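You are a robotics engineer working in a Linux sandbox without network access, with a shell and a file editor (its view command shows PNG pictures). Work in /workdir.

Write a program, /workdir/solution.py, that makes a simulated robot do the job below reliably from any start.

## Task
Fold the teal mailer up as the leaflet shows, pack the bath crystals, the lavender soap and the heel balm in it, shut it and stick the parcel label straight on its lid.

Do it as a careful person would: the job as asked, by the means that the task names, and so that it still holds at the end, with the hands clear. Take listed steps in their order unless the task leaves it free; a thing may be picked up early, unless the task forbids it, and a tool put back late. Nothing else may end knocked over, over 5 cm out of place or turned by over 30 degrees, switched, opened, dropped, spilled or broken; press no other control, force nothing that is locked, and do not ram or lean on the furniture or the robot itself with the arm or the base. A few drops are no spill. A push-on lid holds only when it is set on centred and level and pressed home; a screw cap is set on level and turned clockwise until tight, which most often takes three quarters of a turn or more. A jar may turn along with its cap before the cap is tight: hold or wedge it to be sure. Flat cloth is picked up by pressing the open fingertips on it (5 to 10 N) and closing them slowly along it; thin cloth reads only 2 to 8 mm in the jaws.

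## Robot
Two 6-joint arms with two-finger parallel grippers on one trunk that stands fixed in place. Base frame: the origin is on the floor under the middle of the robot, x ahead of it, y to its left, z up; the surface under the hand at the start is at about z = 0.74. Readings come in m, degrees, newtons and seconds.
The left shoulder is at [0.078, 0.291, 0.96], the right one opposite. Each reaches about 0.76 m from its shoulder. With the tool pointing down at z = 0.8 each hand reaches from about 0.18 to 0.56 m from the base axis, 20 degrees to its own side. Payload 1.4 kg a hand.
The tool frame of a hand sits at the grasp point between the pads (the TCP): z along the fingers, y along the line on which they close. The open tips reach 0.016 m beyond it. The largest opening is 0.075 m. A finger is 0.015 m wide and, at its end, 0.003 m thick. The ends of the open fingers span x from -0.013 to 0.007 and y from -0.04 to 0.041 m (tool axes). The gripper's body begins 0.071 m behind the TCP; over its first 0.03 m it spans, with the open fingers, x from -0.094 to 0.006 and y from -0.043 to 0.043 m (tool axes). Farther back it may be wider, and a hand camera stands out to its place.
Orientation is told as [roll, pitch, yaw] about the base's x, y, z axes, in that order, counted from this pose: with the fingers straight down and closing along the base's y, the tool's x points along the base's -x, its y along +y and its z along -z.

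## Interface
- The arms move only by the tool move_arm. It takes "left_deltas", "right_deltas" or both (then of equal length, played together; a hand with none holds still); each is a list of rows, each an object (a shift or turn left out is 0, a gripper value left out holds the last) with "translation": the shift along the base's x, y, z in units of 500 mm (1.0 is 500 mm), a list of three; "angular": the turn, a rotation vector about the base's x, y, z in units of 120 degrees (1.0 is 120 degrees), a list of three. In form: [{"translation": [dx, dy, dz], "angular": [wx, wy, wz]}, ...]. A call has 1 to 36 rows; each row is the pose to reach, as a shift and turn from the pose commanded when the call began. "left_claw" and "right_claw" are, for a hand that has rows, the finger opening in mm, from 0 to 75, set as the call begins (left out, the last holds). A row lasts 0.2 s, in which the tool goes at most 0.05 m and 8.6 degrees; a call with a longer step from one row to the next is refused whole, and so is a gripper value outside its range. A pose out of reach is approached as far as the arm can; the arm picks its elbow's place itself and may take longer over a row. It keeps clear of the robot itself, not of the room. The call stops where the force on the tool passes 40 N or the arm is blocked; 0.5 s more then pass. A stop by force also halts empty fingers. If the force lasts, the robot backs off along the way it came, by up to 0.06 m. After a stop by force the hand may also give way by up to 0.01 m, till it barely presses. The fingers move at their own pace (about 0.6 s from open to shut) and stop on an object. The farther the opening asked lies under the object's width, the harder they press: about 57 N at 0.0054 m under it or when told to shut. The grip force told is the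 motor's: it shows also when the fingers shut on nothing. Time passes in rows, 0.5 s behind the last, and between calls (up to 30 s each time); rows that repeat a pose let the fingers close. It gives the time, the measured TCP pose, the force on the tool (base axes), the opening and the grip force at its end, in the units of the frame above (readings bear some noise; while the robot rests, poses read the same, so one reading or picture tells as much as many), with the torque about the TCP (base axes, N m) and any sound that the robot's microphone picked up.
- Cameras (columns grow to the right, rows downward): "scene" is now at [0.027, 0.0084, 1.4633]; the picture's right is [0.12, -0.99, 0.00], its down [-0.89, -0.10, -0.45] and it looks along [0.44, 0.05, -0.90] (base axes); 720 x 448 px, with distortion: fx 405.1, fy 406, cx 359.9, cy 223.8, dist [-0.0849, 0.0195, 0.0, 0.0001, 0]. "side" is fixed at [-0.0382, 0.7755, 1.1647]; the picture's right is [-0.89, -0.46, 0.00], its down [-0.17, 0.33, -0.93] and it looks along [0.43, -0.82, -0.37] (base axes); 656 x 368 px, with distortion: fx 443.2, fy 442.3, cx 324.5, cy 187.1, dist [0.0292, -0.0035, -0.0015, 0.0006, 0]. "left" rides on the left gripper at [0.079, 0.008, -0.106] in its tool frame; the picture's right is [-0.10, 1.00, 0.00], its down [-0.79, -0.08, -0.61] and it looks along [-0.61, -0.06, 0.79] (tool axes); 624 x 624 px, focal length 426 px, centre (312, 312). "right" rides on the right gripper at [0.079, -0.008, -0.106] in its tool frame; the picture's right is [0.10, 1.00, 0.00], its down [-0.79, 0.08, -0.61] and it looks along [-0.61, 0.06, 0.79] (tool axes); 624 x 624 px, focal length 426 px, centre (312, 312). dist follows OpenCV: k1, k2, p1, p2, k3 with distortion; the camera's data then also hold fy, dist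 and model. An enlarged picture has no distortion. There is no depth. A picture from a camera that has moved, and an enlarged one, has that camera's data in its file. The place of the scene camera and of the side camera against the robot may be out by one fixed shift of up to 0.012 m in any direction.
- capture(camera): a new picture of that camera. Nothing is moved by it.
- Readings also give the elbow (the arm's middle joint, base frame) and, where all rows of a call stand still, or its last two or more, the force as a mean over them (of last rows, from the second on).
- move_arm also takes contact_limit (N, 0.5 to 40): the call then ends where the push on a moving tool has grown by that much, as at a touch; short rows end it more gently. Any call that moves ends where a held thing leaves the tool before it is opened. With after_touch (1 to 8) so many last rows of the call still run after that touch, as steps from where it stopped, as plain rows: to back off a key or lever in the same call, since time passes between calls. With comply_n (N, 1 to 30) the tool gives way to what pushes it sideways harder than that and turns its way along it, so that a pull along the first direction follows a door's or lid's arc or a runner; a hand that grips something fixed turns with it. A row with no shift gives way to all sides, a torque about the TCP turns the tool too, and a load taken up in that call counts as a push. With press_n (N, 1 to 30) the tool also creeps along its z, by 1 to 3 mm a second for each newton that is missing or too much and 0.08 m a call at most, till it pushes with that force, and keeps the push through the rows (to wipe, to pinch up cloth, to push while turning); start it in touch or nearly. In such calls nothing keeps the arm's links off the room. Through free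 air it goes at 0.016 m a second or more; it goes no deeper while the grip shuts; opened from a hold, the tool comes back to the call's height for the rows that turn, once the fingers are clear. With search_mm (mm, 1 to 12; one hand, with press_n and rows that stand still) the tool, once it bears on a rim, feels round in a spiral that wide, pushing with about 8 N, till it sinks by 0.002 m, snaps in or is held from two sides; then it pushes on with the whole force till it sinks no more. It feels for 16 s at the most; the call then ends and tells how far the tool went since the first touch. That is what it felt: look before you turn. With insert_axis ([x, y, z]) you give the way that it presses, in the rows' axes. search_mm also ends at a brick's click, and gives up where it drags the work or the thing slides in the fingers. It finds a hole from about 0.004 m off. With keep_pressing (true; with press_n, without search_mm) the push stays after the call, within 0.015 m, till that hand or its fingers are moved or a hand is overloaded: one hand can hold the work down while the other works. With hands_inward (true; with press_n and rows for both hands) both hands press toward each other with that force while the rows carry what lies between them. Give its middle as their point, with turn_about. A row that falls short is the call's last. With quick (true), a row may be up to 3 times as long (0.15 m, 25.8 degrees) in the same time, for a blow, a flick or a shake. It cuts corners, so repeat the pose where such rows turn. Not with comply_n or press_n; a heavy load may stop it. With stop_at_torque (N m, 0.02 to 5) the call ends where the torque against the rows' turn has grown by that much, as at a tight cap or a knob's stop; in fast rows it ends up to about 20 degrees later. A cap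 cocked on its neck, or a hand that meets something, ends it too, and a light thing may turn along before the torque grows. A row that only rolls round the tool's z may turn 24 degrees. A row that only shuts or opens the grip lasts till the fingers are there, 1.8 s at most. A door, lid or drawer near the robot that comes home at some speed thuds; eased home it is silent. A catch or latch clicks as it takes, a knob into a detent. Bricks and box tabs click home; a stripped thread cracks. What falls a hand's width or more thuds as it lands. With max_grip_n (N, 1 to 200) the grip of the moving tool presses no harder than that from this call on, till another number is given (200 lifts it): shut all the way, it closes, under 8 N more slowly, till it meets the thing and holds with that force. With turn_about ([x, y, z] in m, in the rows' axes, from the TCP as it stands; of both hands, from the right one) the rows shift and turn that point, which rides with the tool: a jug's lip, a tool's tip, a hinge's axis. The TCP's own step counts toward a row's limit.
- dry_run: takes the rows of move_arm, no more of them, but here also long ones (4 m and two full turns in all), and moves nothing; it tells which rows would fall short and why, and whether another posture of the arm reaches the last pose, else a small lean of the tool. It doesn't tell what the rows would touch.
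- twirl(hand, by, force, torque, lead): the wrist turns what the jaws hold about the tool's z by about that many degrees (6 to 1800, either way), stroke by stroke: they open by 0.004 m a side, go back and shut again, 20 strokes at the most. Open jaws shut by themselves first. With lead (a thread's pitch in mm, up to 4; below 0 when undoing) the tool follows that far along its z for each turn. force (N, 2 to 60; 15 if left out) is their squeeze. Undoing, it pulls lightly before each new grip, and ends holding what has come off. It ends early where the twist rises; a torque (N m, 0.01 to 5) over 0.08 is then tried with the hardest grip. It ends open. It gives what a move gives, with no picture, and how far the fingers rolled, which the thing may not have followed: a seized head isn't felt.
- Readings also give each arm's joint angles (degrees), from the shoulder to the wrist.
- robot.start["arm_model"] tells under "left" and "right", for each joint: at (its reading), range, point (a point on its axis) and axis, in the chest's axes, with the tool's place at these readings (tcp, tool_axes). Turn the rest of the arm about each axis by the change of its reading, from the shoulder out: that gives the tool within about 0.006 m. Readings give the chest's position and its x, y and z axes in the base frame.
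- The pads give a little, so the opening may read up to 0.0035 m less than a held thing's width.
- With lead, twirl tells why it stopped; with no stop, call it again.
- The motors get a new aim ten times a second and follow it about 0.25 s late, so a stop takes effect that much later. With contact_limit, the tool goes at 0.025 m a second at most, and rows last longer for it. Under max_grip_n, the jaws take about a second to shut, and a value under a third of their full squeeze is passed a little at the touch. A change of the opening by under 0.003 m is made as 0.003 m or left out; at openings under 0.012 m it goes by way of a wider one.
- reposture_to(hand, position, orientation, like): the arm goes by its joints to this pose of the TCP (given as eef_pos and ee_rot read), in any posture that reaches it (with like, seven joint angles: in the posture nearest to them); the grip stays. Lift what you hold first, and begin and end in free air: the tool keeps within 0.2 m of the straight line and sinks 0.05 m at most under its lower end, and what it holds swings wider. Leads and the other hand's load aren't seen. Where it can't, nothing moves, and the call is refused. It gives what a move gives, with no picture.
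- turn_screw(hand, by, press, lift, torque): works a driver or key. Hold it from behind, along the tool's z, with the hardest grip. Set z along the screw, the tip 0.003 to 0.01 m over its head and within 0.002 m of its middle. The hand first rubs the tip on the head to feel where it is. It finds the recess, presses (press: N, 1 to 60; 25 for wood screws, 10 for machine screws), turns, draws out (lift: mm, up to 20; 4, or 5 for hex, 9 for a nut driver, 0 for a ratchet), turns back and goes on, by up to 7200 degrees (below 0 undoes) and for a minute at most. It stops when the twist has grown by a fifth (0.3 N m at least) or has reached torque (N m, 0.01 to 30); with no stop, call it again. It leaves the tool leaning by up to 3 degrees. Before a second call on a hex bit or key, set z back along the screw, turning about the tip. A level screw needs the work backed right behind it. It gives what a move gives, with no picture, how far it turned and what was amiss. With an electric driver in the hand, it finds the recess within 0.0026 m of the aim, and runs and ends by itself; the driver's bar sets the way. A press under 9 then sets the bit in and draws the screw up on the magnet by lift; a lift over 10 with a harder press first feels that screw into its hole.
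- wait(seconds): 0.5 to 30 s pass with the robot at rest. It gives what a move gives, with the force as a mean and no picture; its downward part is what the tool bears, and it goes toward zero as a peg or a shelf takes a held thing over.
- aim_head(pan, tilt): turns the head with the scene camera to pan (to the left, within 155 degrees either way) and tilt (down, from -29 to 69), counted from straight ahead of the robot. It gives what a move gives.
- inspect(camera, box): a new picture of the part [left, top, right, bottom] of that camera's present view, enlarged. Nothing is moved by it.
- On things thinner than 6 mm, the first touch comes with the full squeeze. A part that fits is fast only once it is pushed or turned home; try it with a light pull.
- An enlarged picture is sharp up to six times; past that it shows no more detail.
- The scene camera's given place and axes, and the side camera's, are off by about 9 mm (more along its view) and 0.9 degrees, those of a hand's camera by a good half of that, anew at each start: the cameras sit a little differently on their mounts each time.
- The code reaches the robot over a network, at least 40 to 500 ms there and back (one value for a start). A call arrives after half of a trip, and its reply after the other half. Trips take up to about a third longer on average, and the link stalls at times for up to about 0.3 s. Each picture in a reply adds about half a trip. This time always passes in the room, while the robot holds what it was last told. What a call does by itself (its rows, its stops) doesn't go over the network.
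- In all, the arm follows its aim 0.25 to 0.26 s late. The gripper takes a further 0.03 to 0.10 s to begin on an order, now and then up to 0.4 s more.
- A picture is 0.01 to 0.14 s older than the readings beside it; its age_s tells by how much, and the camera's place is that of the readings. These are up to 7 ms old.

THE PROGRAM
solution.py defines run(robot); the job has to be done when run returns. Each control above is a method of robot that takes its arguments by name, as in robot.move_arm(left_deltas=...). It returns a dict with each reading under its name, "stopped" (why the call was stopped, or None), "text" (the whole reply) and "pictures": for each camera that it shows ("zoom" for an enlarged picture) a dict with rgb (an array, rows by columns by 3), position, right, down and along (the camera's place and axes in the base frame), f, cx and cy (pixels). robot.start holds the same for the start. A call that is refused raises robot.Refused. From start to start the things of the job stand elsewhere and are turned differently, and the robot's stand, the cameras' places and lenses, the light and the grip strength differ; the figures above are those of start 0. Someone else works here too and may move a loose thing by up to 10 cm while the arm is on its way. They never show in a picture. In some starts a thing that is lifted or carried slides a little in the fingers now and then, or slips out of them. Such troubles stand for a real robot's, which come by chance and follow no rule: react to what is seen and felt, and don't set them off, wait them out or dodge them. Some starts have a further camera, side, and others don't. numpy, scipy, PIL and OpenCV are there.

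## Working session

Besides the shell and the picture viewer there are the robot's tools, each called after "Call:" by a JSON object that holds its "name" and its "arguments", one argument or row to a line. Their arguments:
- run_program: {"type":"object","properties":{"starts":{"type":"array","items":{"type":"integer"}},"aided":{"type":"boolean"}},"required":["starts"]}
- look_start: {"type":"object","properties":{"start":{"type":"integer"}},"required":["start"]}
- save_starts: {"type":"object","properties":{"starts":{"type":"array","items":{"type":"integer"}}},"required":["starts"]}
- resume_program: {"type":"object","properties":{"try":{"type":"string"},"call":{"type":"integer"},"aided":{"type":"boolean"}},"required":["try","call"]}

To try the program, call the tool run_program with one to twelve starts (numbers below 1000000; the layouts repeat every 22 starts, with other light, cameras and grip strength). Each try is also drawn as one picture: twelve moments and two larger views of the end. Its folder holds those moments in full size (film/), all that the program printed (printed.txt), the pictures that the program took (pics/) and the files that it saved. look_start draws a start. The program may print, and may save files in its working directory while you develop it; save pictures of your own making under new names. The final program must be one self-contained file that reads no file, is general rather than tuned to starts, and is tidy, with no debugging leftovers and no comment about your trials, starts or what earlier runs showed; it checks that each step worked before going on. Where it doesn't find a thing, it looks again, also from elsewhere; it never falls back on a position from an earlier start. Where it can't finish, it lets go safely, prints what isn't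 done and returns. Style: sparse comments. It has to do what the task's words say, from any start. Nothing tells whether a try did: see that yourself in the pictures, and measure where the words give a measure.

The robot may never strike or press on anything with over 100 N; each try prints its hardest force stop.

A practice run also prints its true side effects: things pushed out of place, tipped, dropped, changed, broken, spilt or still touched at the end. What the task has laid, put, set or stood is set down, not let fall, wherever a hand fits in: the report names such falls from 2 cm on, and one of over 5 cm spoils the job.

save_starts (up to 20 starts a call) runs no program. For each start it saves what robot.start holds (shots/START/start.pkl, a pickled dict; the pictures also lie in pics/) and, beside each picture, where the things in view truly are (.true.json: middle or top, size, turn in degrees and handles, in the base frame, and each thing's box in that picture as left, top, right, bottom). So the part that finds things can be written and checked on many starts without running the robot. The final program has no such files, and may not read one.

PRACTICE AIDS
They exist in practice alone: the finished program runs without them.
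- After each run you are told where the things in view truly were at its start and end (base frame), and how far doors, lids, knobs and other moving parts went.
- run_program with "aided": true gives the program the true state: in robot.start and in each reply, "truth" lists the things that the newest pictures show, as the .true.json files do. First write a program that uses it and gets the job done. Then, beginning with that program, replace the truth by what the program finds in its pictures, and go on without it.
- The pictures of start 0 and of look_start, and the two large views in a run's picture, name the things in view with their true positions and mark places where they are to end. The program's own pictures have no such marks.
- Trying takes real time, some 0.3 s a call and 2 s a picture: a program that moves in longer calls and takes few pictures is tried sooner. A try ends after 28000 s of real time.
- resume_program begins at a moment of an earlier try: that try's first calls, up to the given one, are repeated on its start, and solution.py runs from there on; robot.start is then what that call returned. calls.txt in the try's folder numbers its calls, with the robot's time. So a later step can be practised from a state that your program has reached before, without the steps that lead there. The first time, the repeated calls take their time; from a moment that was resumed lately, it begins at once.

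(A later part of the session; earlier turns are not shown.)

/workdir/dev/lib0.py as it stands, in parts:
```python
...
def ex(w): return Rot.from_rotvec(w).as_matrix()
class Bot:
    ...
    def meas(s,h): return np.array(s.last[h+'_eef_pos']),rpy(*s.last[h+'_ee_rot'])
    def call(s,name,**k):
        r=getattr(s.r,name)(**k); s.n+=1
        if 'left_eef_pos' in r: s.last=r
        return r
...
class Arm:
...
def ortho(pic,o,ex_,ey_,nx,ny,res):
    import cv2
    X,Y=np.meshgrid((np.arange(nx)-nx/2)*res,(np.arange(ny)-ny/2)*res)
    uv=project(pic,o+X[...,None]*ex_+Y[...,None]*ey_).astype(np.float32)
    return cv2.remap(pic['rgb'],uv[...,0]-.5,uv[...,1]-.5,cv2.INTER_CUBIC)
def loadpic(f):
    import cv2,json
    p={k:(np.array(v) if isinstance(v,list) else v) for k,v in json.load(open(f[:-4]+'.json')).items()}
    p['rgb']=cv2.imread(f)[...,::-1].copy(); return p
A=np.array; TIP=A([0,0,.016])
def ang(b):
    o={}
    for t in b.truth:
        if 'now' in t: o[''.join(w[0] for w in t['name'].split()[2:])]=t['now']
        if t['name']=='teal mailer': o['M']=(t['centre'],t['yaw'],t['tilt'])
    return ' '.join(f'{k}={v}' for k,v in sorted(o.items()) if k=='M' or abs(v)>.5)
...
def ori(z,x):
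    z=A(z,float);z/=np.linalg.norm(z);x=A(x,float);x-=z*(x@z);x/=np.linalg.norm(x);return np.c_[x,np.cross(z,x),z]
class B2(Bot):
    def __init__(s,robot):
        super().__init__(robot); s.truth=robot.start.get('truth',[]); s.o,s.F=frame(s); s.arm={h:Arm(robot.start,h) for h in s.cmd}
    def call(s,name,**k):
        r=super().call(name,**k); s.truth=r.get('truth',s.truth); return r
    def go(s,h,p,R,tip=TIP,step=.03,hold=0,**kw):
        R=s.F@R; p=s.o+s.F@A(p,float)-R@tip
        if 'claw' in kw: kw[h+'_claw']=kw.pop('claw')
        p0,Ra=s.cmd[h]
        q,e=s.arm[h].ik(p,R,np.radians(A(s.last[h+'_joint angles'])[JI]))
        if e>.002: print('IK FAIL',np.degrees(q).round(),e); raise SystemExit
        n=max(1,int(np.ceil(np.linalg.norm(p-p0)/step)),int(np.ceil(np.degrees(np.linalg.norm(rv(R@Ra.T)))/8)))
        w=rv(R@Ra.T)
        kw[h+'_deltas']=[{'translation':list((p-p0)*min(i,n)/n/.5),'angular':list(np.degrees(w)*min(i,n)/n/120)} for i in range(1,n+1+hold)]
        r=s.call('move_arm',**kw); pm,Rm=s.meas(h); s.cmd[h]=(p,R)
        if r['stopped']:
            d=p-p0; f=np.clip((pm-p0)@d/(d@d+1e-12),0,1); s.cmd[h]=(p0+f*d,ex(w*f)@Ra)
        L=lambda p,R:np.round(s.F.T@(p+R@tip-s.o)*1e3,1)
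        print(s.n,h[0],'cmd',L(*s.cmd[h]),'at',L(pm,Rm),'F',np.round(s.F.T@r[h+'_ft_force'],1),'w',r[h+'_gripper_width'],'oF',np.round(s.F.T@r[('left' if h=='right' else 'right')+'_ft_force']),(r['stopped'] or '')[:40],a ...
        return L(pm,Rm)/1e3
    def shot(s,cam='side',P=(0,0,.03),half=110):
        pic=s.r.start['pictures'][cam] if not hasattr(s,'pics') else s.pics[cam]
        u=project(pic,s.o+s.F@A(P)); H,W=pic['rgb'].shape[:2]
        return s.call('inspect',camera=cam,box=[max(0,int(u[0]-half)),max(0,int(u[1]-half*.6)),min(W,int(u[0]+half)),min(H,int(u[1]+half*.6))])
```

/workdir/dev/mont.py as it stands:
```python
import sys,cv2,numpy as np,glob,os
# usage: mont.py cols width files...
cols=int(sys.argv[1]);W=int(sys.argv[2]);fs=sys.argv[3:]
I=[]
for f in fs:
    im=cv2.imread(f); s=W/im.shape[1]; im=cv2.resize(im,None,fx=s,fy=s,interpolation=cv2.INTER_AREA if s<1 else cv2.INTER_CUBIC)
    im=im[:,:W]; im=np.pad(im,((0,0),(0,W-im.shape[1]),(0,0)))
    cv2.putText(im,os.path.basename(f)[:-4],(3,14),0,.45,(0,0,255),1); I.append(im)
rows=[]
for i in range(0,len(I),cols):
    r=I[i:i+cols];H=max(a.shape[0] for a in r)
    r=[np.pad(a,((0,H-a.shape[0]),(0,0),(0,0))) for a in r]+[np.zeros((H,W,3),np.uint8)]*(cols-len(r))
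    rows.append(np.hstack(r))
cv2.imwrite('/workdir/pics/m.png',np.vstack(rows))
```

View /workdir/pics/m.png

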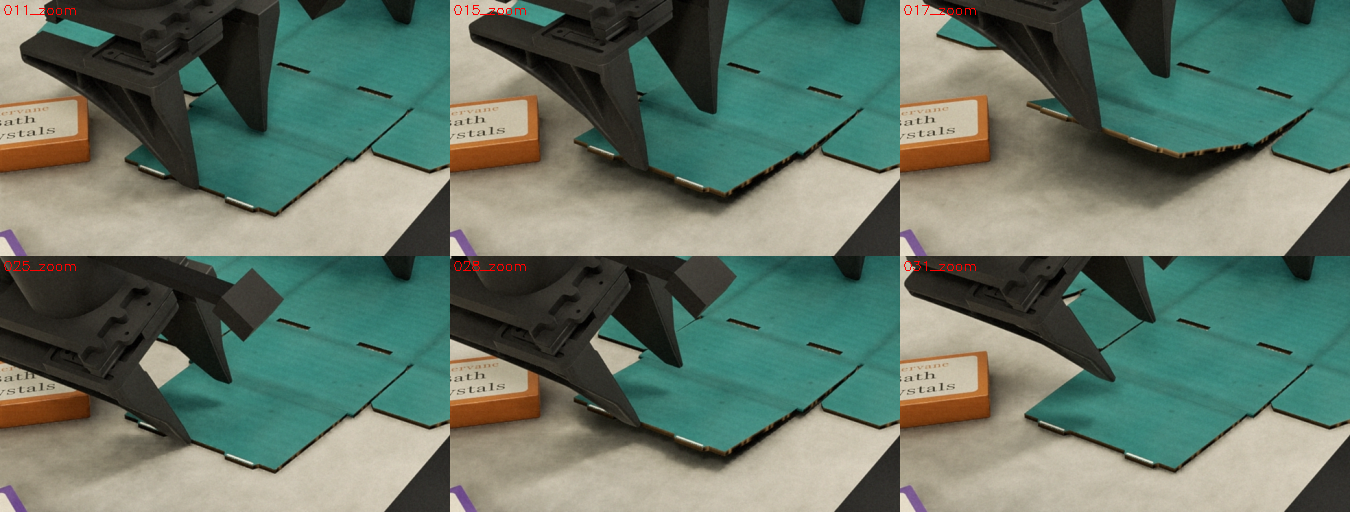

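```bash
cd /workdir; python3 - <<'E'
s=open('dev/lib0.py').read()
s=s.replace("""'oF',np.round(s.F.T@r[('left' if h=='right' else 'right')+'_ft_force']),""","").replace("if t['name']=='teal mailer': o['M']=(t['centre'],t['yaw'],t['tilt'])","if t['name']=='teal mailer': o['M']='%d,%d,%d/%d/%d'%(*np.round(b.F.T@(t['centre']-b.o)*1e3),t['yaw'],t['tilt'])")
s=s.replace("np.round(s.F.T@(p+R@tip-s.o)*1e3,1)","np.round(s.F.T@(p+R@tip-s.o)*1e3,1)").replace("'cmd',L(*s.cmd[h]),'at',L(pm,Rm),'F',np.round(s.F.T@r[h+'_ft_force'],1),'w',r[h+'_gripper_width'],(r['stopped'] or '')[:40]","'%d,%d,%d'%tuple(np.round(L(*s.cmd[h]))),'at %.0f,%.0f,%.0f'%tuple(L(pm,Rm)),'F%.0f,%.0f,%.0f'%tuple(s.F.T@r[h+'_ft_force']),'w%.0f'%(1e3*r[h+'_gripper_width']),(r['stopped'] or '')[:16]")
open('dev/lib0.py','w').write(s)
E
cat dev/lib0.py > solution.py; cat >> solution.py <<'E'
def run(robot):
    b=B2(robot)
    Rr=ori([0.1,.2,-1],[-1,0,0])
    b.go('right',[0,-.06,.15],Rr,claw=0)
    b.go('right',[0,-.06,.02],Rr)
    p=b.go('right',[0,-.06,-.02],Rr,contact_limit=4,step=.005)
    b.go('right',[0,-.06,p[2]],Rr,press_n=15,keep_pressing=True,hold=8)
    tilt,claw=.1,60
    Rl=ori([0,-tilt,-1],[-1,0,0]); tip=A([0,claw/2e3,.016])
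    go=lambda p,**k:b.go('left',p,Rl,tip=tip,**k)
    go([0,.238,.06],claw=claw)
    go([0,.238,.015])
    p=go([0,.238,-.02],contact_limit=3,step=.005); z=p[2]
    go([0,.212,z+.001],step=.005)
    go([0,.21,z+.02],step=.003)
    go([0,.202,z+.04],step=.005)
    go([0,.185,z+.06],step=.005)
    b.shot(P=(0,.15,.04),half=90)
    go([0,.16,z+.075],step=.005)
    b.shot(P=(0,.15,.04),half=90)
    for v in (.14,.12,.10):
        go([0,v,z+.075],step=.005)
    b.shot(P=(0,.15,.04),half=90)
    for v,zz in ((.12,.075),(.16,.07),(.2,.06),(.24,.06)):
        go([0,v,z+zz],step=.005)
    b.shot(P=(0,.15,.04),half=90)
    b.call('wait',seconds=10);print(ang(b))
    b.call('wait',seconds=30);print(ang(b))
E
```

```text
(no output)
```

Call:
{"name": "run_program", "arguments": {
  "starts": [0],
  "aided": true
}}

```text
start 0: the program ran to its end; ended at 81 s after 25 calls; force stops 0; side effects: gift box is still touched; picture: runs/011_start0/film.png
truly, at the start (base frame, m): teal mailer middle [0.345, 0.034, 0.741], turned -94.0 degrees; bath crystals middle [0.48, 0.276, 0.748], turned -140.0 degrees; teal mailer inside top [0.349, 0.034, 0.743], turned -94.0 degrees; lavender soap middle [0.407, 0.4, 0.748], turned 60.0 degrees; heel balm middle [0.299, -0.25, 0.748], turned -10.0 degrees; parcel label middle [0.506, -0.308, 0.815], turned -117.0 degrees; teal mailer right front ear middle [0.249, -0.081, 0.741], turned to -0.0 degrees (shut 90.0, open 0.0); teal mailer right outer wall middle [0.338, -0.096, 0.741], turned to -0.0 degrees (shut 90.0, open 0.0); teal mailer right wall top middle [0.335, -0.13, 0.741], turned to 0.0 degrees (shut 90.0, open 0.0); teal mailer front wall middle [0.255, 0.04, 0.741], turned to 0.0 degrees (shut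 90.0, open 0.0); teal mailer left front ear middle [0.264, 0.161, 0.741], turned to -0.0 degrees (shut 90.0, open 0.0); teal mailer left outer wall middle [0.353, 0.164, 0.741], turned to -0.0 degrees (shut 90.0, open 0.0); teal mailer right inner wall middle [0.333, -0.165, 0.741], turned to 0.0 degrees (shut 90.0, open 0.0); teal mailer left wall top middle [0.356, 0.199, 0.741], turned to 0.0 degrees (shut 90.0, open 0.0); teal mailer left inner wall middle [0.358, 0.233, 0.741], turned to 0.0 degrees (shut 90.0, open 0.0); teal mailer right back ear middle [0.427, -0.092, 0.741], turned to 0.0 degrees (shut 90.0, open 0.0)
truly, at the end (base frame, m): teal mailer middle [0.346, 0.036, 0.741], turned -94.0 degrees; bath crystals middle [0.48, 0.276, 0.748], turned -140.0 degrees; teal mailer inside top [0.35, 0.036, 0.743], turned -94.0 degrees; lavender soap middle [0.407, 0.4, 0.748], turned 60.0 degrees; heel balm middle [0.299, -0.25, 0.748], turned -10.0 degrees; parcel label middle [0.506, -0.308, 0.815], turned -117.0 degrees; teal mailer left inner wall middle [0.359, 0.234, 0.751], turned to -1.3 degrees (shut 90.0, open 0.0); teal mailer right outer wall middle [0.338, -0.094, 0.742], turned to 0.0 degrees (shut 90.0, open 0.0); teal mailer left wall top middle [0.357, 0.2, 0.742], turned to 15.0 degrees (shut 90.0, open 0.0); teal mailer right wall top middle [0.336, -0.129, 0.742], turned to -0.0 degrees (shut 90.0, open 0.0); teal mailer right back ear middle [0.428, -0.091, 0.742], turned to 0.0 degrees (shut 90.0, open 0.0); teal mailer right front ear middle [0.25, -0.08, 0.742], turned to 0.0 degrees (shut 90.0, open 0.0); teal mailer back wall middle [0.437, 0.03, 0.741], turned to 0.0 degrees (shut 90.0, open 0.0); teal mailer left outer wall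 middle [0.354, 0.166, 0.741], turned to -0.0 degrees (shut 90.0, open 0.0); teal mailer front wall middle [0.256, 0.041, 0.742], turned to 0.0 degrees (shut 90.0, open 0.0); teal mailer right inner wall middle [0.334, -0.163, 0.742], turned to -0.0 degrees (shut 90.0, open 0.0)
truly, parts that move: teal mailer right front ear turns from 90 (shut) to 0 (open) degrees: -0 at the start, -0 to -0 on the way, 0 at the end; teal mailer right outer wall turns from 90 (shut) to 0 (open) degrees: -0 at the start, -0 to -0 on the way, 0 at the end; teal mailer right wall top turns from 90 (shut) to 0 (open) degrees: 0 at the start, 0 to 0 on the way, -0 at the end; teal mailer front wall turns from 90 (shut) to 0 (open) degrees: 0 at the start, 0 to 0 on the way, 0 at the end; teal mailer left front ear turns from 90 (shut) to 0 (open) degrees: -0 at the start, -0 to -0 on the way, 0 at the end; teal mailer left outer wall turns from 90 (shut) to 0 (open) degrees: -0 at the start, -0 to 8.8 on the way, -0 at the end; teal mailer right inner wall turns from 90 (shut) to 0 (open) degrees: 0 at the start, 0 to 0 on the way, -0 at the end; teal mailer left wall top turns from 90 (shut) to 0 (open) degrees: 0 at the start, 0 to 22 on the way, 15 at the end
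1 r 0,-60,150 at 2,-61,155 F-1,-1,1 w0  M=0,0,1/-94/0
2 r 0,-60,20 at 4,-58,27 F0,-1,1 w0  M=0,0,1/-94/0
3 r 0,-60,4 at 3,-58,4 F-0,-0,3 w0 stopped in row 8 M=0,0,1/-94/0
4 r 0,-60,4 at 3,-56,3 F-3,-6,13 w0  M=1,1,1/-94/0
5 l 0,238,60 at 3,239,66 F-2,0,0 w60  M=1,1,1/-94/0
6 l 0,238,15 at 4,239,21 F-1,-0,-0 w60  M=1,1,1/-94/0
7 l 0,238,0 at 4,239,0 F-0,0,1 w60 stopped in row 7 M=1,1,1/-94/0
8 l 0,212,1 at 2,227,1 F-0,4,0 w60  M=1,1,1/-94/0
9 l 0,210,20 at 2,227,15 F0,3,-1 w60  M=1,1,1/-94/0 liw=2.0 low=4.1 lwt=2.3
10 l 0,202,40 at 3,222,35 F2,4,-1 w60  M=1,1,1/-94/0 liw=7.9 low=7.3 lwt=8.4
11 l 0,185,60 at 3,207,58 F-0,3,0 w60  M=1,1,1/-94/0 liw=14.6 low=8.8 lwt=22.0
13 l 0,160,75 at -0,166,69 F-1,0,-1 w60  M=1,1,1/-94/0 liw=-1.4 lwt=15.0
15 l 0,140,75 at 3,145,75 F-1,1,0 w60  M=1,1,1/-94/0 liw=-1.4 lwt=15.0
16 l 0,120,75 at 3,125,76 F-1,-0,0 w60  M=1,1,1/-94/0 liw=-1.4 lwt=15.0
17 l 0,100,75 at 4,103,76 F-2,1,0 w60  M=1,1,1/-94/0 lwt=15.0
19 l 0,120,75 at 4,121,72 F2,-2,-1 w60  M=1,1,1/-94/0 lwt=15.0
20 l 0,160,70 at 3,161,68 F2,-0,-1 w60  M=1,1,1/-94/0 liw=-1.4 lwt=15.0
21 l 0,200,60 at 3,201,58 F1,-1,0 w60  M=1,1,1/-94/0 liw=-1.3 lwt=15.0
22 l 0,240,60 at 3,242,57 F2,0,-0 w60  M=1,1,1/-94/0 liw=-1.3 lwt=15.0
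M=1,2,1/-94/0 liw=-1.3 lwt=15.0
M=1,2,1/-94/0 liw=-1.3 lwt=15.0
```

```bash
cd /workdir; d=$(ls -d runs/*|tail -1); python3 dev/mont.py 4 400 $(ls $d/pics/*zoom.png)
```

```text
(no output)
```

View /workdir/pics/m.png

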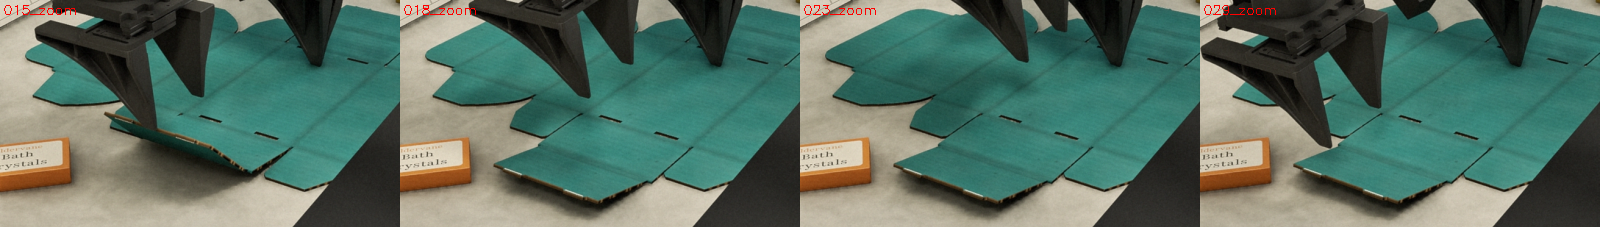

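```bash
cd /workdir; python3 - <<'E'
s=open('dev/lib0.py').read()
s=s.replace("s.arm={h:Arm(robot.start,h) for h in s.cmd}","s.st=pickle.load(open('/workdir/shots/%d/start.pkl'%int(os.getcwd().split('start')[1].split('_')[0]),'rb')); s.pics=s.st['pictures']; s.arm={h:Arm(s.st,h) for h in s.cmd}")
open('dev/lib0.py','w').write(s)
E
cat dev/lib0.py > solution.py; cat >> solution.py <<'E'
def run(robot):
    b=B2(robot)
    print(robot.start.keys())
    Rl=ori([0,-.8,-1],[-1,0,0])
    go=lambda p,**k:b.go('left',p,Rl,**k)
    go([0,.25,.05],claw=0)
    go([0,.25,.003])
    go([0,.21,.003],step=.005)
    go([0,.19,.02],step=.005)
    b.shot(P=(0,.15,.04),half=90)
    go([0,.16,.02],step=.005)
    go([0,.14,.02],step=.005)
    b.shot(P=(0,.15,.04),half=90)
    go([0,.17,.02],step=.005)
    go([0,.2,.01],step=.005)
    go([0,.14,.02],step=.005)
    go([0,.12,.03],step=.005)
    go([0,.10,.035],step=.005)
    b.shot(P=(0,.15,.04),half=90)
    go([0,.12,.03],step=.005)
    go([0,.14,.02],step=.005)
    go([0,.2,.01],step=.005)
    b.shot(P=(0,.15,.04),half=90)
    go([0,.10,.035],step=.005)
    go([0,.07,.035],step=.005)
    b.shot(P=(0,.15,.04),half=90)
    go([0,.10,.035],step=.005)
    go([0,.13,.035],step=.005)
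    go([0,.2,.035],step=.005)
    b.shot(P=(0,.15,.04),half=90)
    b.call('wait',seconds=30);print(ang(b))
E
```

```text
(no output)
```

Call:
{"name": "resume_program", "arguments": {
  "try": "011_start0",
  "call": 23,
  "aided": true
}}

```text
start 0: the program ran to its end; ended at 116 s after 26 calls; force stops 0; side effects: gift box is still touched; gift box left inner is still touched; picture: runs/012_start0/film.png
truly, at the start (base frame, m): teal mailer middle [0.345, 0.034, 0.741], turned -94.0 degrees; bath crystals middle [0.48, 0.276, 0.748], turned -140.0 degrees; teal mailer inside top [0.349, 0.034, 0.743], turned -94.0 degrees; lavender soap middle [0.407, 0.4, 0.748], turned 60.0 degrees; heel balm middle [0.299, -0.25, 0.748], turned -10.0 degrees; parcel label middle [0.506, -0.308, 0.815], turned -117.0 degrees; teal mailer right front ear middle [0.249, -0.081, 0.741], turned to -0.0 degrees (shut 90.0, open 0.0); teal mailer right outer wall middle [0.338, -0.096, 0.741], turned to -0.0 degrees (shut 90.0, open 0.0); teal mailer right wall top middle [0.335, -0.13, 0.741], turned to 0.0 degrees (shut 90.0, open 0.0); teal mailer front wall middle [0.255, 0.04, 0.741], turned to 0.0 degrees (shut 90.0, open 0.0); teal mailer left front ear middle [0.264, 0.161, 0.741], turned to -0.0 degrees (shut 90.0, open 0.0); teal mailer left outer wall middle [0.353, 0.164, 0.741], turned to -0.0 degrees (shut 90.0, open 0.0); teal mailer right inner wall middle [0.333, -0.165, 0.741], turned to 0.0 degrees (shut 90.0, open 0.0); teal mailer left wall top middle [0.356, 0.199, 0.741], turned to 0.0 degrees (shut 90.0, open 0.0); teal mailer left inner wall middle [0.358, 0.233, 0.741], turned to 0.0 degrees (shut 90.0, open 0.0);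 teal mailer right back ear middle [0.427, -0.092, 0.741], turned to 0.0 degrees (shut 90.0, open 0.0)
truly, at the end (base frame, m): teal mailer middle [0.354, 0.016, 0.741], turned -97.0 degrees; bath crystals middle [0.48, 0.276, 0.748], turned -140.0 degrees; teal mailer inside top [0.357, 0.016, 0.743], turned -97.0 degrees; lavender soap middle [0.407, 0.4, 0.748], turned 60.0 degrees; heel balm middle [0.299, -0.25, 0.748], turned -10.0 degrees; parcel label middle [0.506, -0.308, 0.815], turned -117.0 degrees; teal mailer left inner wall middle [0.376, 0.207, 0.764], turned to -2.4 degrees (shut 90.0, open 0.0); teal mailer left wall top middle [0.373, 0.179, 0.744], turned to 38.7 degrees (shut 90.0, open 0.0); teal mailer right outer wall middle [0.338, -0.113, 0.742], turned to 0.0 degrees (shut 90.0, open 0.0); teal mailer front wall middle [0.264, 0.027, 0.742], turned to 0.0 degrees (shut 90.0, open 0.0); teal mailer back wall middle [0.444, 0.006, 0.741], turned to -0.0 degrees (shut 90.0, open 0.0); teal mailer left outer wall middle [0.369, 0.146, 0.741], turned to -0.0 degrees (shut 90.0, open 0.0); teal mailer right back ear middle [0.428, -0.114, 0.742], turned to 0.0 degrees (shut 90.0, open 0.0); teal mailer right front ear middle [0.251, -0.093, 0.742], turned to 0.0 degrees (shut 90.0, open 0.0); teal mailer right wall top middle [0.334, -0.147, 0.742], turned to 0.0 degrees (shut 90.0, open 0.0); teal mailer left front ear middle [0.279, 0.147, 0.742], turned to 0.0 degrees (shut 90.0, open 0.0)
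truly, parts that move: teal mailer right front ear turns from 90 (shut) to 0 (open) degrees: -0 at the start, -0 to -0 on the way, 0 at the end; teal mailer right outer wall turns from 90 (shut) to 0 (open) degrees: -0 at the start, -0 to -0 on the way, 0 at the end; teal mailer right wall top turns from 90 (shut) to 0 (open) degrees: 0 at the start, 0 to 0 on the way, 0 at the end; teal mailer front wall turns from 90 (shut) to 0 (open) degrees: 0 at the start, 0 to 0 on the way, 0 at the end; teal mailer left front ear turns from 90 (shut) to 0 (open) degrees: -0 at the start, -0 to -0 on the way, 0 at the end; teal mailer left outer wall turns from 90 (shut) to 0 (open) degrees: -0 at the start, -0 to 16.7 on the way, -0 at the end; teal mailer right inner wall turns from 90 (shut) to 0 (open) degrees: 0 at the start, 0 to 0 on the way, -0 at the end; teal mailer left wall top turns from 90 (shut) to 0 (open) degrees: 0 at the start, 0 to 144.8 on the way, 38.7 at the end
dict_keys(['stopped', 'text', 'time_s', 'left_eef_pos', 'left_ee_rot', 'left_ft_force', 'left_torque', 'left_gripper_width', 'left_grasp_force', 'left_joint angles', 'left_elbow', 'right_eef_pos', 'right_ee_rot', 'right_ft_force', 'right_still pressing with', 'right_torque', 'right_gripper_width', 'right_grasp_force', 'right_joint angles', 'right_elbow', 'chest position', 'chest axes', 'head pan, tilt', '3.45 times; it has an f, cx and cy of its own', 'truth', 'pictures', 'arm_model'])
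1 l 0,250,50 at -1,249,54 F-2,-0,1 w0  M=0,1,1/-94/0 liw=-1.3 lwt=15.0
2 l 0,250,3 at 2,252,9 F-0,1,1 w0  M=0,1,1/-94/0 liw=-1.3 lwt=15.0
3 l 0,210,3 at -2,221,2 F-1,6,1 w0  M=0,1,1/-94/0 lwt=14.7
4 l 0,190,20 at 3,214,16 F-1,10,4 w0  M=2,-1,1/-94/0 liw=4.2 lwt=24.0
6 l 0,160,20 at 8,169,23 F0,2,1 w0  M=6,-9,1/-97/0 liw=11.4 low=9.2 lwt=40.1
7 l 0,140,20 at 7,155,17 F1,4,0 w0  M=6,-9,1/-97/0 liw=7.1 low=10.6 lwt=52.0
9 l 0,170,20 at 1,172,21 F-1,0,0 w0  M=6,-9,1/-97/0 liw=6.3 low=10.5 lwt=40.8
10 l 0,200,10 at 0,200,12 F-1,0,1 w0  M=6,-9,1/-97/0 liw=2.2 low=2.4 lwt=27.6
11 l 0,140,20 at 2,155,15 F1,7,1 w0  M=6,-9,1/-97/0 liw=6.5 low=9.9 lwt=53.2
12 l 0,120,30 at 3,152,19 F1,12,2 w0  M=6,-9,1/-97/0 liw=4.6 low=12.1 lwt=57.0
13 l 0,100,35 at 6,140,21 F0,12,2 w0  M=8,-17,1/-97/0 liw=2.6 low=13.1 lwt=68.6
15 l 0,120,30 at 5,142,24 F-0,6,2 w0  M=8,-17,1/-97/0 liw=2.6 low=16.7 lwt=59.8
16 l 0,140,20 at 4,145,20 F-0,0,-1 w0  M=8,-17,1/-97/0 liw=2.8 low=14.3 lwt=52.3
17 l 0,200,10 at -0,200,13 F-1,-0,-1 w0  M=8,-17,1/-97/0 liw=1.4 low=3.6 lwt=34.4
19 l 0,100,35 at 4,139,24 F2,14,3 w0  M=8,-17,1/-97/0 liw=1.9 low=16.3 lwt=70.7
20 l 0,70,35 at 3,75,35 F2,2,1 w0  M=8,-18,1/-97/0 liw=7.6 low=7.7 lwt=144.8
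22 l 0,100,35 at 2,88,45 F0,-2,3 w0  M=8,-18,1/-97/0 liw=5.2 lwt=118.2
23 l 0,130,35 at 4,113,55 F-1,-0,4 w0  M=8,-18,1/-97/0 liw=4.1 lwt=95.5
24 l 0,200,35 at 1,194,41 F-2,-1,1 w0  M=8,-18,1/-97/0 liw=-2.4 lwt=39.3
M=9,-18,1/-97/0 liw=-2.4 lwt=38.7
```

```bash
cd /workdir; d=$(ls -d runs/*|tail -1); echo $d; python3 dev/mont.py 3 450 $(ls $d/pics/*zoom.png|tail -6)
```

```text
runs/012_start0
```

View /workdir/pics/m.png

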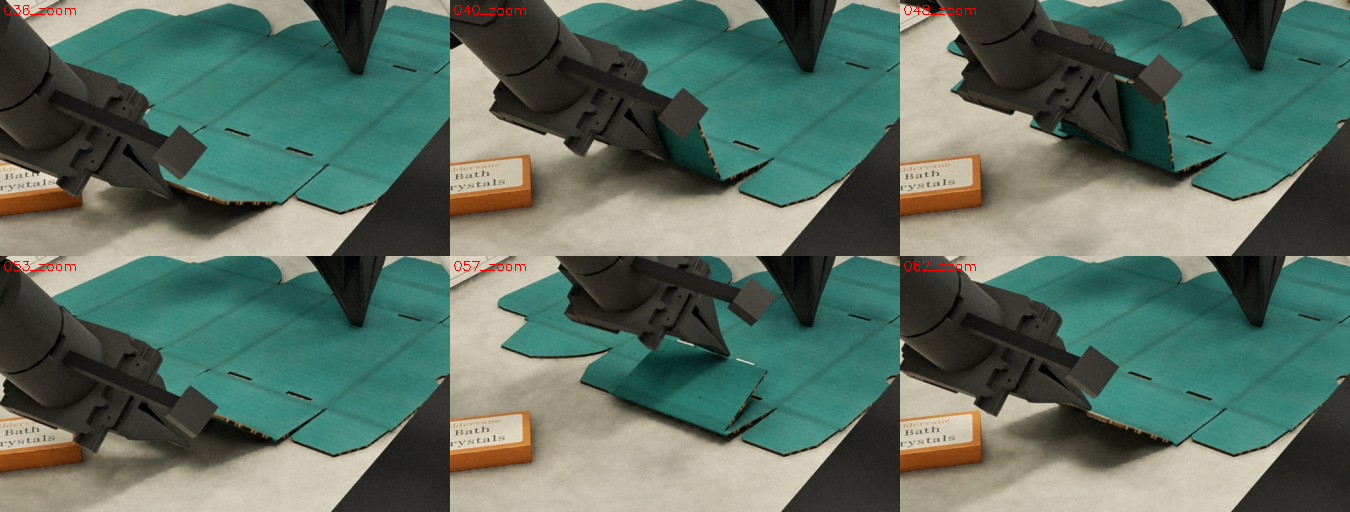

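```bash
cd /workdir; tail -4 runs/012_start0/calls.txt; cat dev/lib0.py > solution.py; cat >> solution.py <<'E'
def run(robot):
    b=B2(robot); print(ang(b))
    p,R=b.meas('left'); R=b.F.T@R; p=b.F.T@(p+b.F@R@TIP-b.o)
    d=A([0,.01,.05]) if p[1]<.11 else A([0,.05,-.005])
    b.go('left',p+d*.4,R)
    b.go('left',p+d,R)
    b.go('left',p+d+[0,.06,d[2]+.0],R)
    for t in (1,5,30): b.call('wait',seconds=t);print(ang(b))
E
```

```text
46 81.2 s move_arm
47 84.9 s move_arm
48 85.2 s inspect
49 116.1 s wait
```

Call:
{"name": "resume_program", "arguments": {
  "try": "012_start0",
  "call": 44,
  "aided": true
}}

```text
start 0: the program ran to its end; ended at 119 s after 6 calls; force stops 0; side effects: gift box is still touched; picture: runs/013_start0/film.png
truly, at the start (base frame, m): teal mailer middle [0.345, 0.034, 0.741], turned -94.0 degrees; bath crystals middle [0.48, 0.276, 0.748], turned -140.0 degrees; teal mailer inside top [0.349, 0.034, 0.743], turned -94.0 degrees; lavender soap middle [0.407, 0.4, 0.748], turned 60.0 degrees; heel balm middle [0.299, -0.25, 0.748], turned -10.0 degrees; parcel label middle [0.506, -0.308, 0.815], turned -117.0 degrees; teal mailer right front ear middle [0.249, -0.081, 0.741], turned to -0.0 degrees (shut 90.0, open 0.0); teal mailer right outer wall middle [0.338, -0.096, 0.741], turned to -0.0 degrees (shut 90.0, open 0.0); teal mailer right wall top middle [0.335, -0.13, 0.741], turned to 0.0 degrees (shut 90.0, open 0.0); teal mailer front wall middle [0.255, 0.04, 0.741], turned to 0.0 degrees (shut 90.0, open 0.0); teal mailer left front ear middle [0.264, 0.161, 0.741], turned to -0.0 degrees (shut 90.0, open 0.0); teal mailer left outer wall middle [0.353, 0.164, 0.741], turned to -0.0 degrees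 (shut 90.0, open 0.0); teal mailer right inner wall middle [0.333, -0.165, 0.741], turned to 0.0 degrees (shut 90.0, open 0.0); teal mailer left wall top middle [0.356, 0.199, 0.741], turned to 0.0 degrees (shut 90.0, open 0.0); teal mailer left inner wall middle [0.358, 0.233, 0.741], turned to 0.0 degrees (shut 90.0, open 0.0); teal mailer right back ear middle [0.427, -0.092, 0.741], turned to 0.0 degrees (shut 90.0, open 0.0)
truly, at the end (base frame, m): teal mailer middle [0.354, 0.017, 0.741], turned -97.0 degrees; bath crystals middle [0.48, 0.276, 0.748], turned -140.0 degrees; teal mailer inside top [0.358, 0.016, 0.743], turned -97.0 degrees; lavender soap middle [0.407, 0.4, 0.748], turned 60.0 degrees; heel balm middle [0.299, -0.25, 0.748], turned -10.0 degrees; parcel label middle [0.506, -0.308, 0.815], turned -117.0 degrees; teal mailer right outer wall middle [0.338, -0.113, 0.742], turned to 0.0 degrees (shut 90.0, open 0.0); teal mailer front wall middle [0.264, 0.027, 0.742], turned to 0.0 degrees (shut 90.0, open 0.0); teal mailer back wall middle [0.444, 0.006, 0.741], turned to -0.0 degrees (shut 90.0, open 0.0); teal mailer left inner wall middle [0.373, 0.184, 0.782], turned to 1.1 degrees (shut 90.0, open 0.0); teal mailer right back ear middle [0.428, -0.114, 0.742], turned to 0.0 degrees (shut 90.0, open 0.0); teal mailer right front ear middle [0.251, -0.093, 0.742], turned to 0.0 degrees (shut 90.0, open 0.0); teal mailer right wall top middle [0.334, -0.147, 0.742], turned to 0.0 degrees (shut 90.0, open 0.0); teal mailer left wall top middle [0.373, 0.177, 0.749], turned to 73.6 degrees (shut 90.0, open 0.0); teal mailer left outer wall middle [0.369, 0.146, 0.743], turned to 3.6 degrees (shut 90.0, open 0.0); teal mailer right inner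 wall middle [0.33, -0.181, 0.742], turned to -0.0 degrees (shut 90.0, open 0.0)
truly, parts that move: teal mailer right front ear turns from 90 (shut) to 0 (open) degrees: -0 at the start, -0 to -0 on the way, 0 at the end; teal mailer right outer wall turns from 90 (shut) to 0 (open) degrees: -0 at the start, -0 to -0 on the way, 0 at the end; teal mailer right wall top turns from 90 (shut) to 0 (open) degrees: 0 at the start, 0 to 0 on the way, 0 at the end; teal mailer front wall turns from 90 (shut) to 0 (open) degrees: 0 at the start, 0 to 0 on the way, 0 at the end; teal mailer left front ear turns from 90 (shut) to 0 (open) degrees: -0 at the start, -0 to -0 on the way, 0 at the end; teal mailer left outer wall turns from 90 (shut) to 0 (open) degrees: -0 at the start, -0 to 16.7 on the way, 3.6 at the end; teal mailer right inner wall turns from 90 (shut) to 0 (open) degrees: 0 at the start, 0 to 0 on the way, -0 at the end; teal mailer left wall top turns from 90 (shut) to 0 (open) degrees: 0 at the start, 0 to 144.8 on the way, 73.6 at the end
M=0,0,1/-97/0 liw=6.1 low=3.5 lwt=137.8
1 l -11,96,57 at -17,92,50 F0,1,-1 w0  M=0,0,1/-97/0 liw=1.2 low=3.6 lwt=78.1
2 l -11,102,87 at -17,98,81 F0,1,-1 w0  M=0,0,1/-97/0 liw=1.2 low=3.6 lwt=73.6
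3 l -11,162,137 at -15,157,131 F-2,-0,-1 w0  M=0,0,1/-97/0 liw=1.2 low=3.6 lwt=73.6
M=0,0,1/-97/0 liw=1.1 low=3.6 lwt=73.6
M=0,0,1/-97/0 liw=1.1 low=3.6 lwt=73.6
M=1,1,1/-97/0 liw=1.1 low=3.6 lwt=73.6
```

Call:
{"name": "resume_program", "arguments": {
  "try": "012_start0",
  "call": 37,
  "aided": true
}}

```text
start 0: the program ran to its end; ended at 104 s after 6 calls; force stops 0; side effects: gift box is still touched; picture: runs/014_start0/film.png
truly, at the start (base frame, m): teal mailer middle [0.345, 0.034, 0.741], turned -94.0 degrees; bath crystals middle [0.48, 0.276, 0.748], turned -140.0 degrees; teal mailer inside top [0.349, 0.034, 0.743], turned -94.0 degrees; lavender soap middle [0.407, 0.4, 0.748], turned 60.0 degrees; heel balm middle [0.299, -0.25, 0.748], turned -10.0 degrees; parcel label middle [0.506, -0.308, 0.815], turned -117.0 degrees; teal mailer right front ear middle [0.249, -0.081, 0.741], turned to -0.0 degrees (shut 90.0, open 0.0); teal mailer right outer wall middle [0.338, -0.096, 0.741], turned to -0.0 degrees (shut 90.0, open 0.0); teal mailer right wall top middle [0.335, -0.13, 0.741], turned to 0.0 degrees (shut 90.0, open 0.0); teal mailer front wall middle [0.255, 0.04, 0.741], turned to 0.0 degrees (shut 90.0, open 0.0); teal mailer left front ear middle [0.264, 0.161, 0.741], turned to -0.0 degrees (shut 90.0, open 0.0); teal mailer left outer wall middle [0.353, 0.164, 0.741], turned to -0.0 degrees (shut 90.0, open 0.0); teal mailer right inner wall middle [0.333, -0.165, 0.741], turned to 0.0 degrees (shut 90.0, open 0.0); teal mailer left wall top middle [0.356, 0.199, 0.741], turned to 0.0 degrees (shut 90.0, open 0.0); teal mailer left inner wall middle [0.358, 0.233, 0.741], turned to 0.0 degrees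 (shut 90.0, open 0.0); teal mailer right back ear middle [0.427, -0.092, 0.741], turned to 0.0 degrees (shut 90.0, open 0.0)
truly, at the end (base frame, m): teal mailer middle [0.353, 0.017, 0.741], turned -97.0 degrees; bath crystals middle [0.48, 0.276, 0.748], turned -140.0 degrees; teal mailer inside top [0.357, 0.017, 0.743], turned -97.0 degrees; lavender soap middle [0.407, 0.4, 0.748], turned 60.0 degrees; heel balm middle [0.299, -0.25, 0.748], turned -10.0 degrees; parcel label middle [0.506, -0.308, 0.815], turned -117.0 degrees; teal mailer left inner wall middle [0.376, 0.206, 0.772], turned to 1.3 degrees (shut 90.0, open 0.0); teal mailer left wall top middle [0.373, 0.18, 0.75], turned to 33.5 degrees (shut 90.0, open 0.0); teal mailer right outer wall middle [0.338, -0.112, 0.742], turned to 0.0 degrees (shut 90.0, open 0.0); teal mailer front wall middle [0.264, 0.028, 0.742], turned to 0.0 degrees (shut 90.0, open 0.0); teal mailer back wall middle [0.444, 0.006, 0.741], turned to -0.0 degrees (shut 90.0, open 0.0); teal mailer left outer wall middle [0.369, 0.146, 0.745], turned to 5.7 degrees (shut 90.0, open 0.0); teal mailer right back ear middle [0.428, -0.114, 0.742], turned to 0.0 degrees (shut 90.0, open 0.0); teal mailer right front ear middle [0.251, -0.093, 0.742], turned to 0.0 degrees (shut 90.0, open 0.0); teal mailer right wall top middle [0.334, -0.147, 0.742], turned to -0.0 degrees (shut 90.0, open 0.0); teal mailer left front ear middle [0.279, 0.148, 0.742], turned to 0.0 degrees (shut 90.0, open 0.0)
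truly, parts that move: teal mailer right front ear turns from 90 (shut) to 0 (open) degrees: -0 at the start, -0 to -0 on the way, 0 at the end; teal mailer right outer wall turns from 90 (shut) to 0 (open) degrees: -0 at the start, -0 to -0 on the way, 0 at the end; teal mailer right wall top turns from 90 (shut) to 0 (open) degrees: 0 at the start, 0 to 0 on the way, -0 at the end; teal mailer front wall turns from 90 (shut) to 0 (open) degrees: 0 at the start, 0 to 0 on the way, 0 at the end; teal mailer left front ear turns from 90 (shut) to 0 (open) degrees: -0 at the start, -0 to -0 on the way, 0 at the end; teal mailer left outer wall turns from 90 (shut) to 0 (open) degrees: -0 at the start, -0 to 16.8 on the way, 5.7 at the end; teal mailer right inner wall turns from 90 (shut) to 0 (open) degrees: 0 at the start, 0 to 0 on the way, -0 at the end; teal mailer left wall top turns from 90 (shut) to 0 (open) degrees: 0 at the start, 0 to 68.7 on the way, 33.5 at the end
M=0,0,1/-97/0 liw=2.6 low=13.1 lwt=68.7
1 l -11,178,19 at -12,159,24 F-1,7,1 w0  M=0,0,1/-97/0 liw=2.6 low=16.8 lwt=59.8
2 l -11,208,16 at -14,169,30 F-1,1,0 w0  M=0,0,1/-97/0 liw=4.0 low=15.1 lwt=47.2
3 l -11,268,11 at -14,227,29 F-3,-1,1 w0  M=0,0,1/-97/0 liw=1.3 low=5.7 lwt=33.5
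M=0,0,1/-97/0 liw=1.3 low=5.7 lwt=33.5
M=0,0,1/-97/0 liw=1.3 low=5.7 lwt=33.5
M=0,0,1/-97/0 liw=1.3 low=5.7 lwt=33.5
```

```bash
cd /workdir
cat > dev/t.py <<'E'
from lib0 import *
import cv2
pic=loadpic('../runs/002_start11/pics/006_zoom.png')
F=ex([0,0,np.radians(-22.9)]); o=A([.405,-.035,.7428])
im=ortho(pic,o+F[:,0]*.085,-F[:,1],-F[:,0],1300,1150,.0004)
for i in range(-26,27,2):
    cv2.line(im,(650+25*i,0),(650+25*i,1150),(255,0,0) if i==0 else (255,255,0),1); cv2.putText(im,str(-i*10),(652+25*i,12),0,.4,(255,0,0))
for j in range(-14,32,2):
    y=int(575-(j*10-85)*2.5); cv2.line(im,(0,y),(1300,y),(255,0,0) if j==0 else (255,255,0),1); cv2.putText(im,str(j*10),(2,y-2),0,.4,(255,0,0))
cv2.imwrite('../pics/m.png',im[...,::-1])
E
cd dev; python3 t.py
```

```text
(no output)
```

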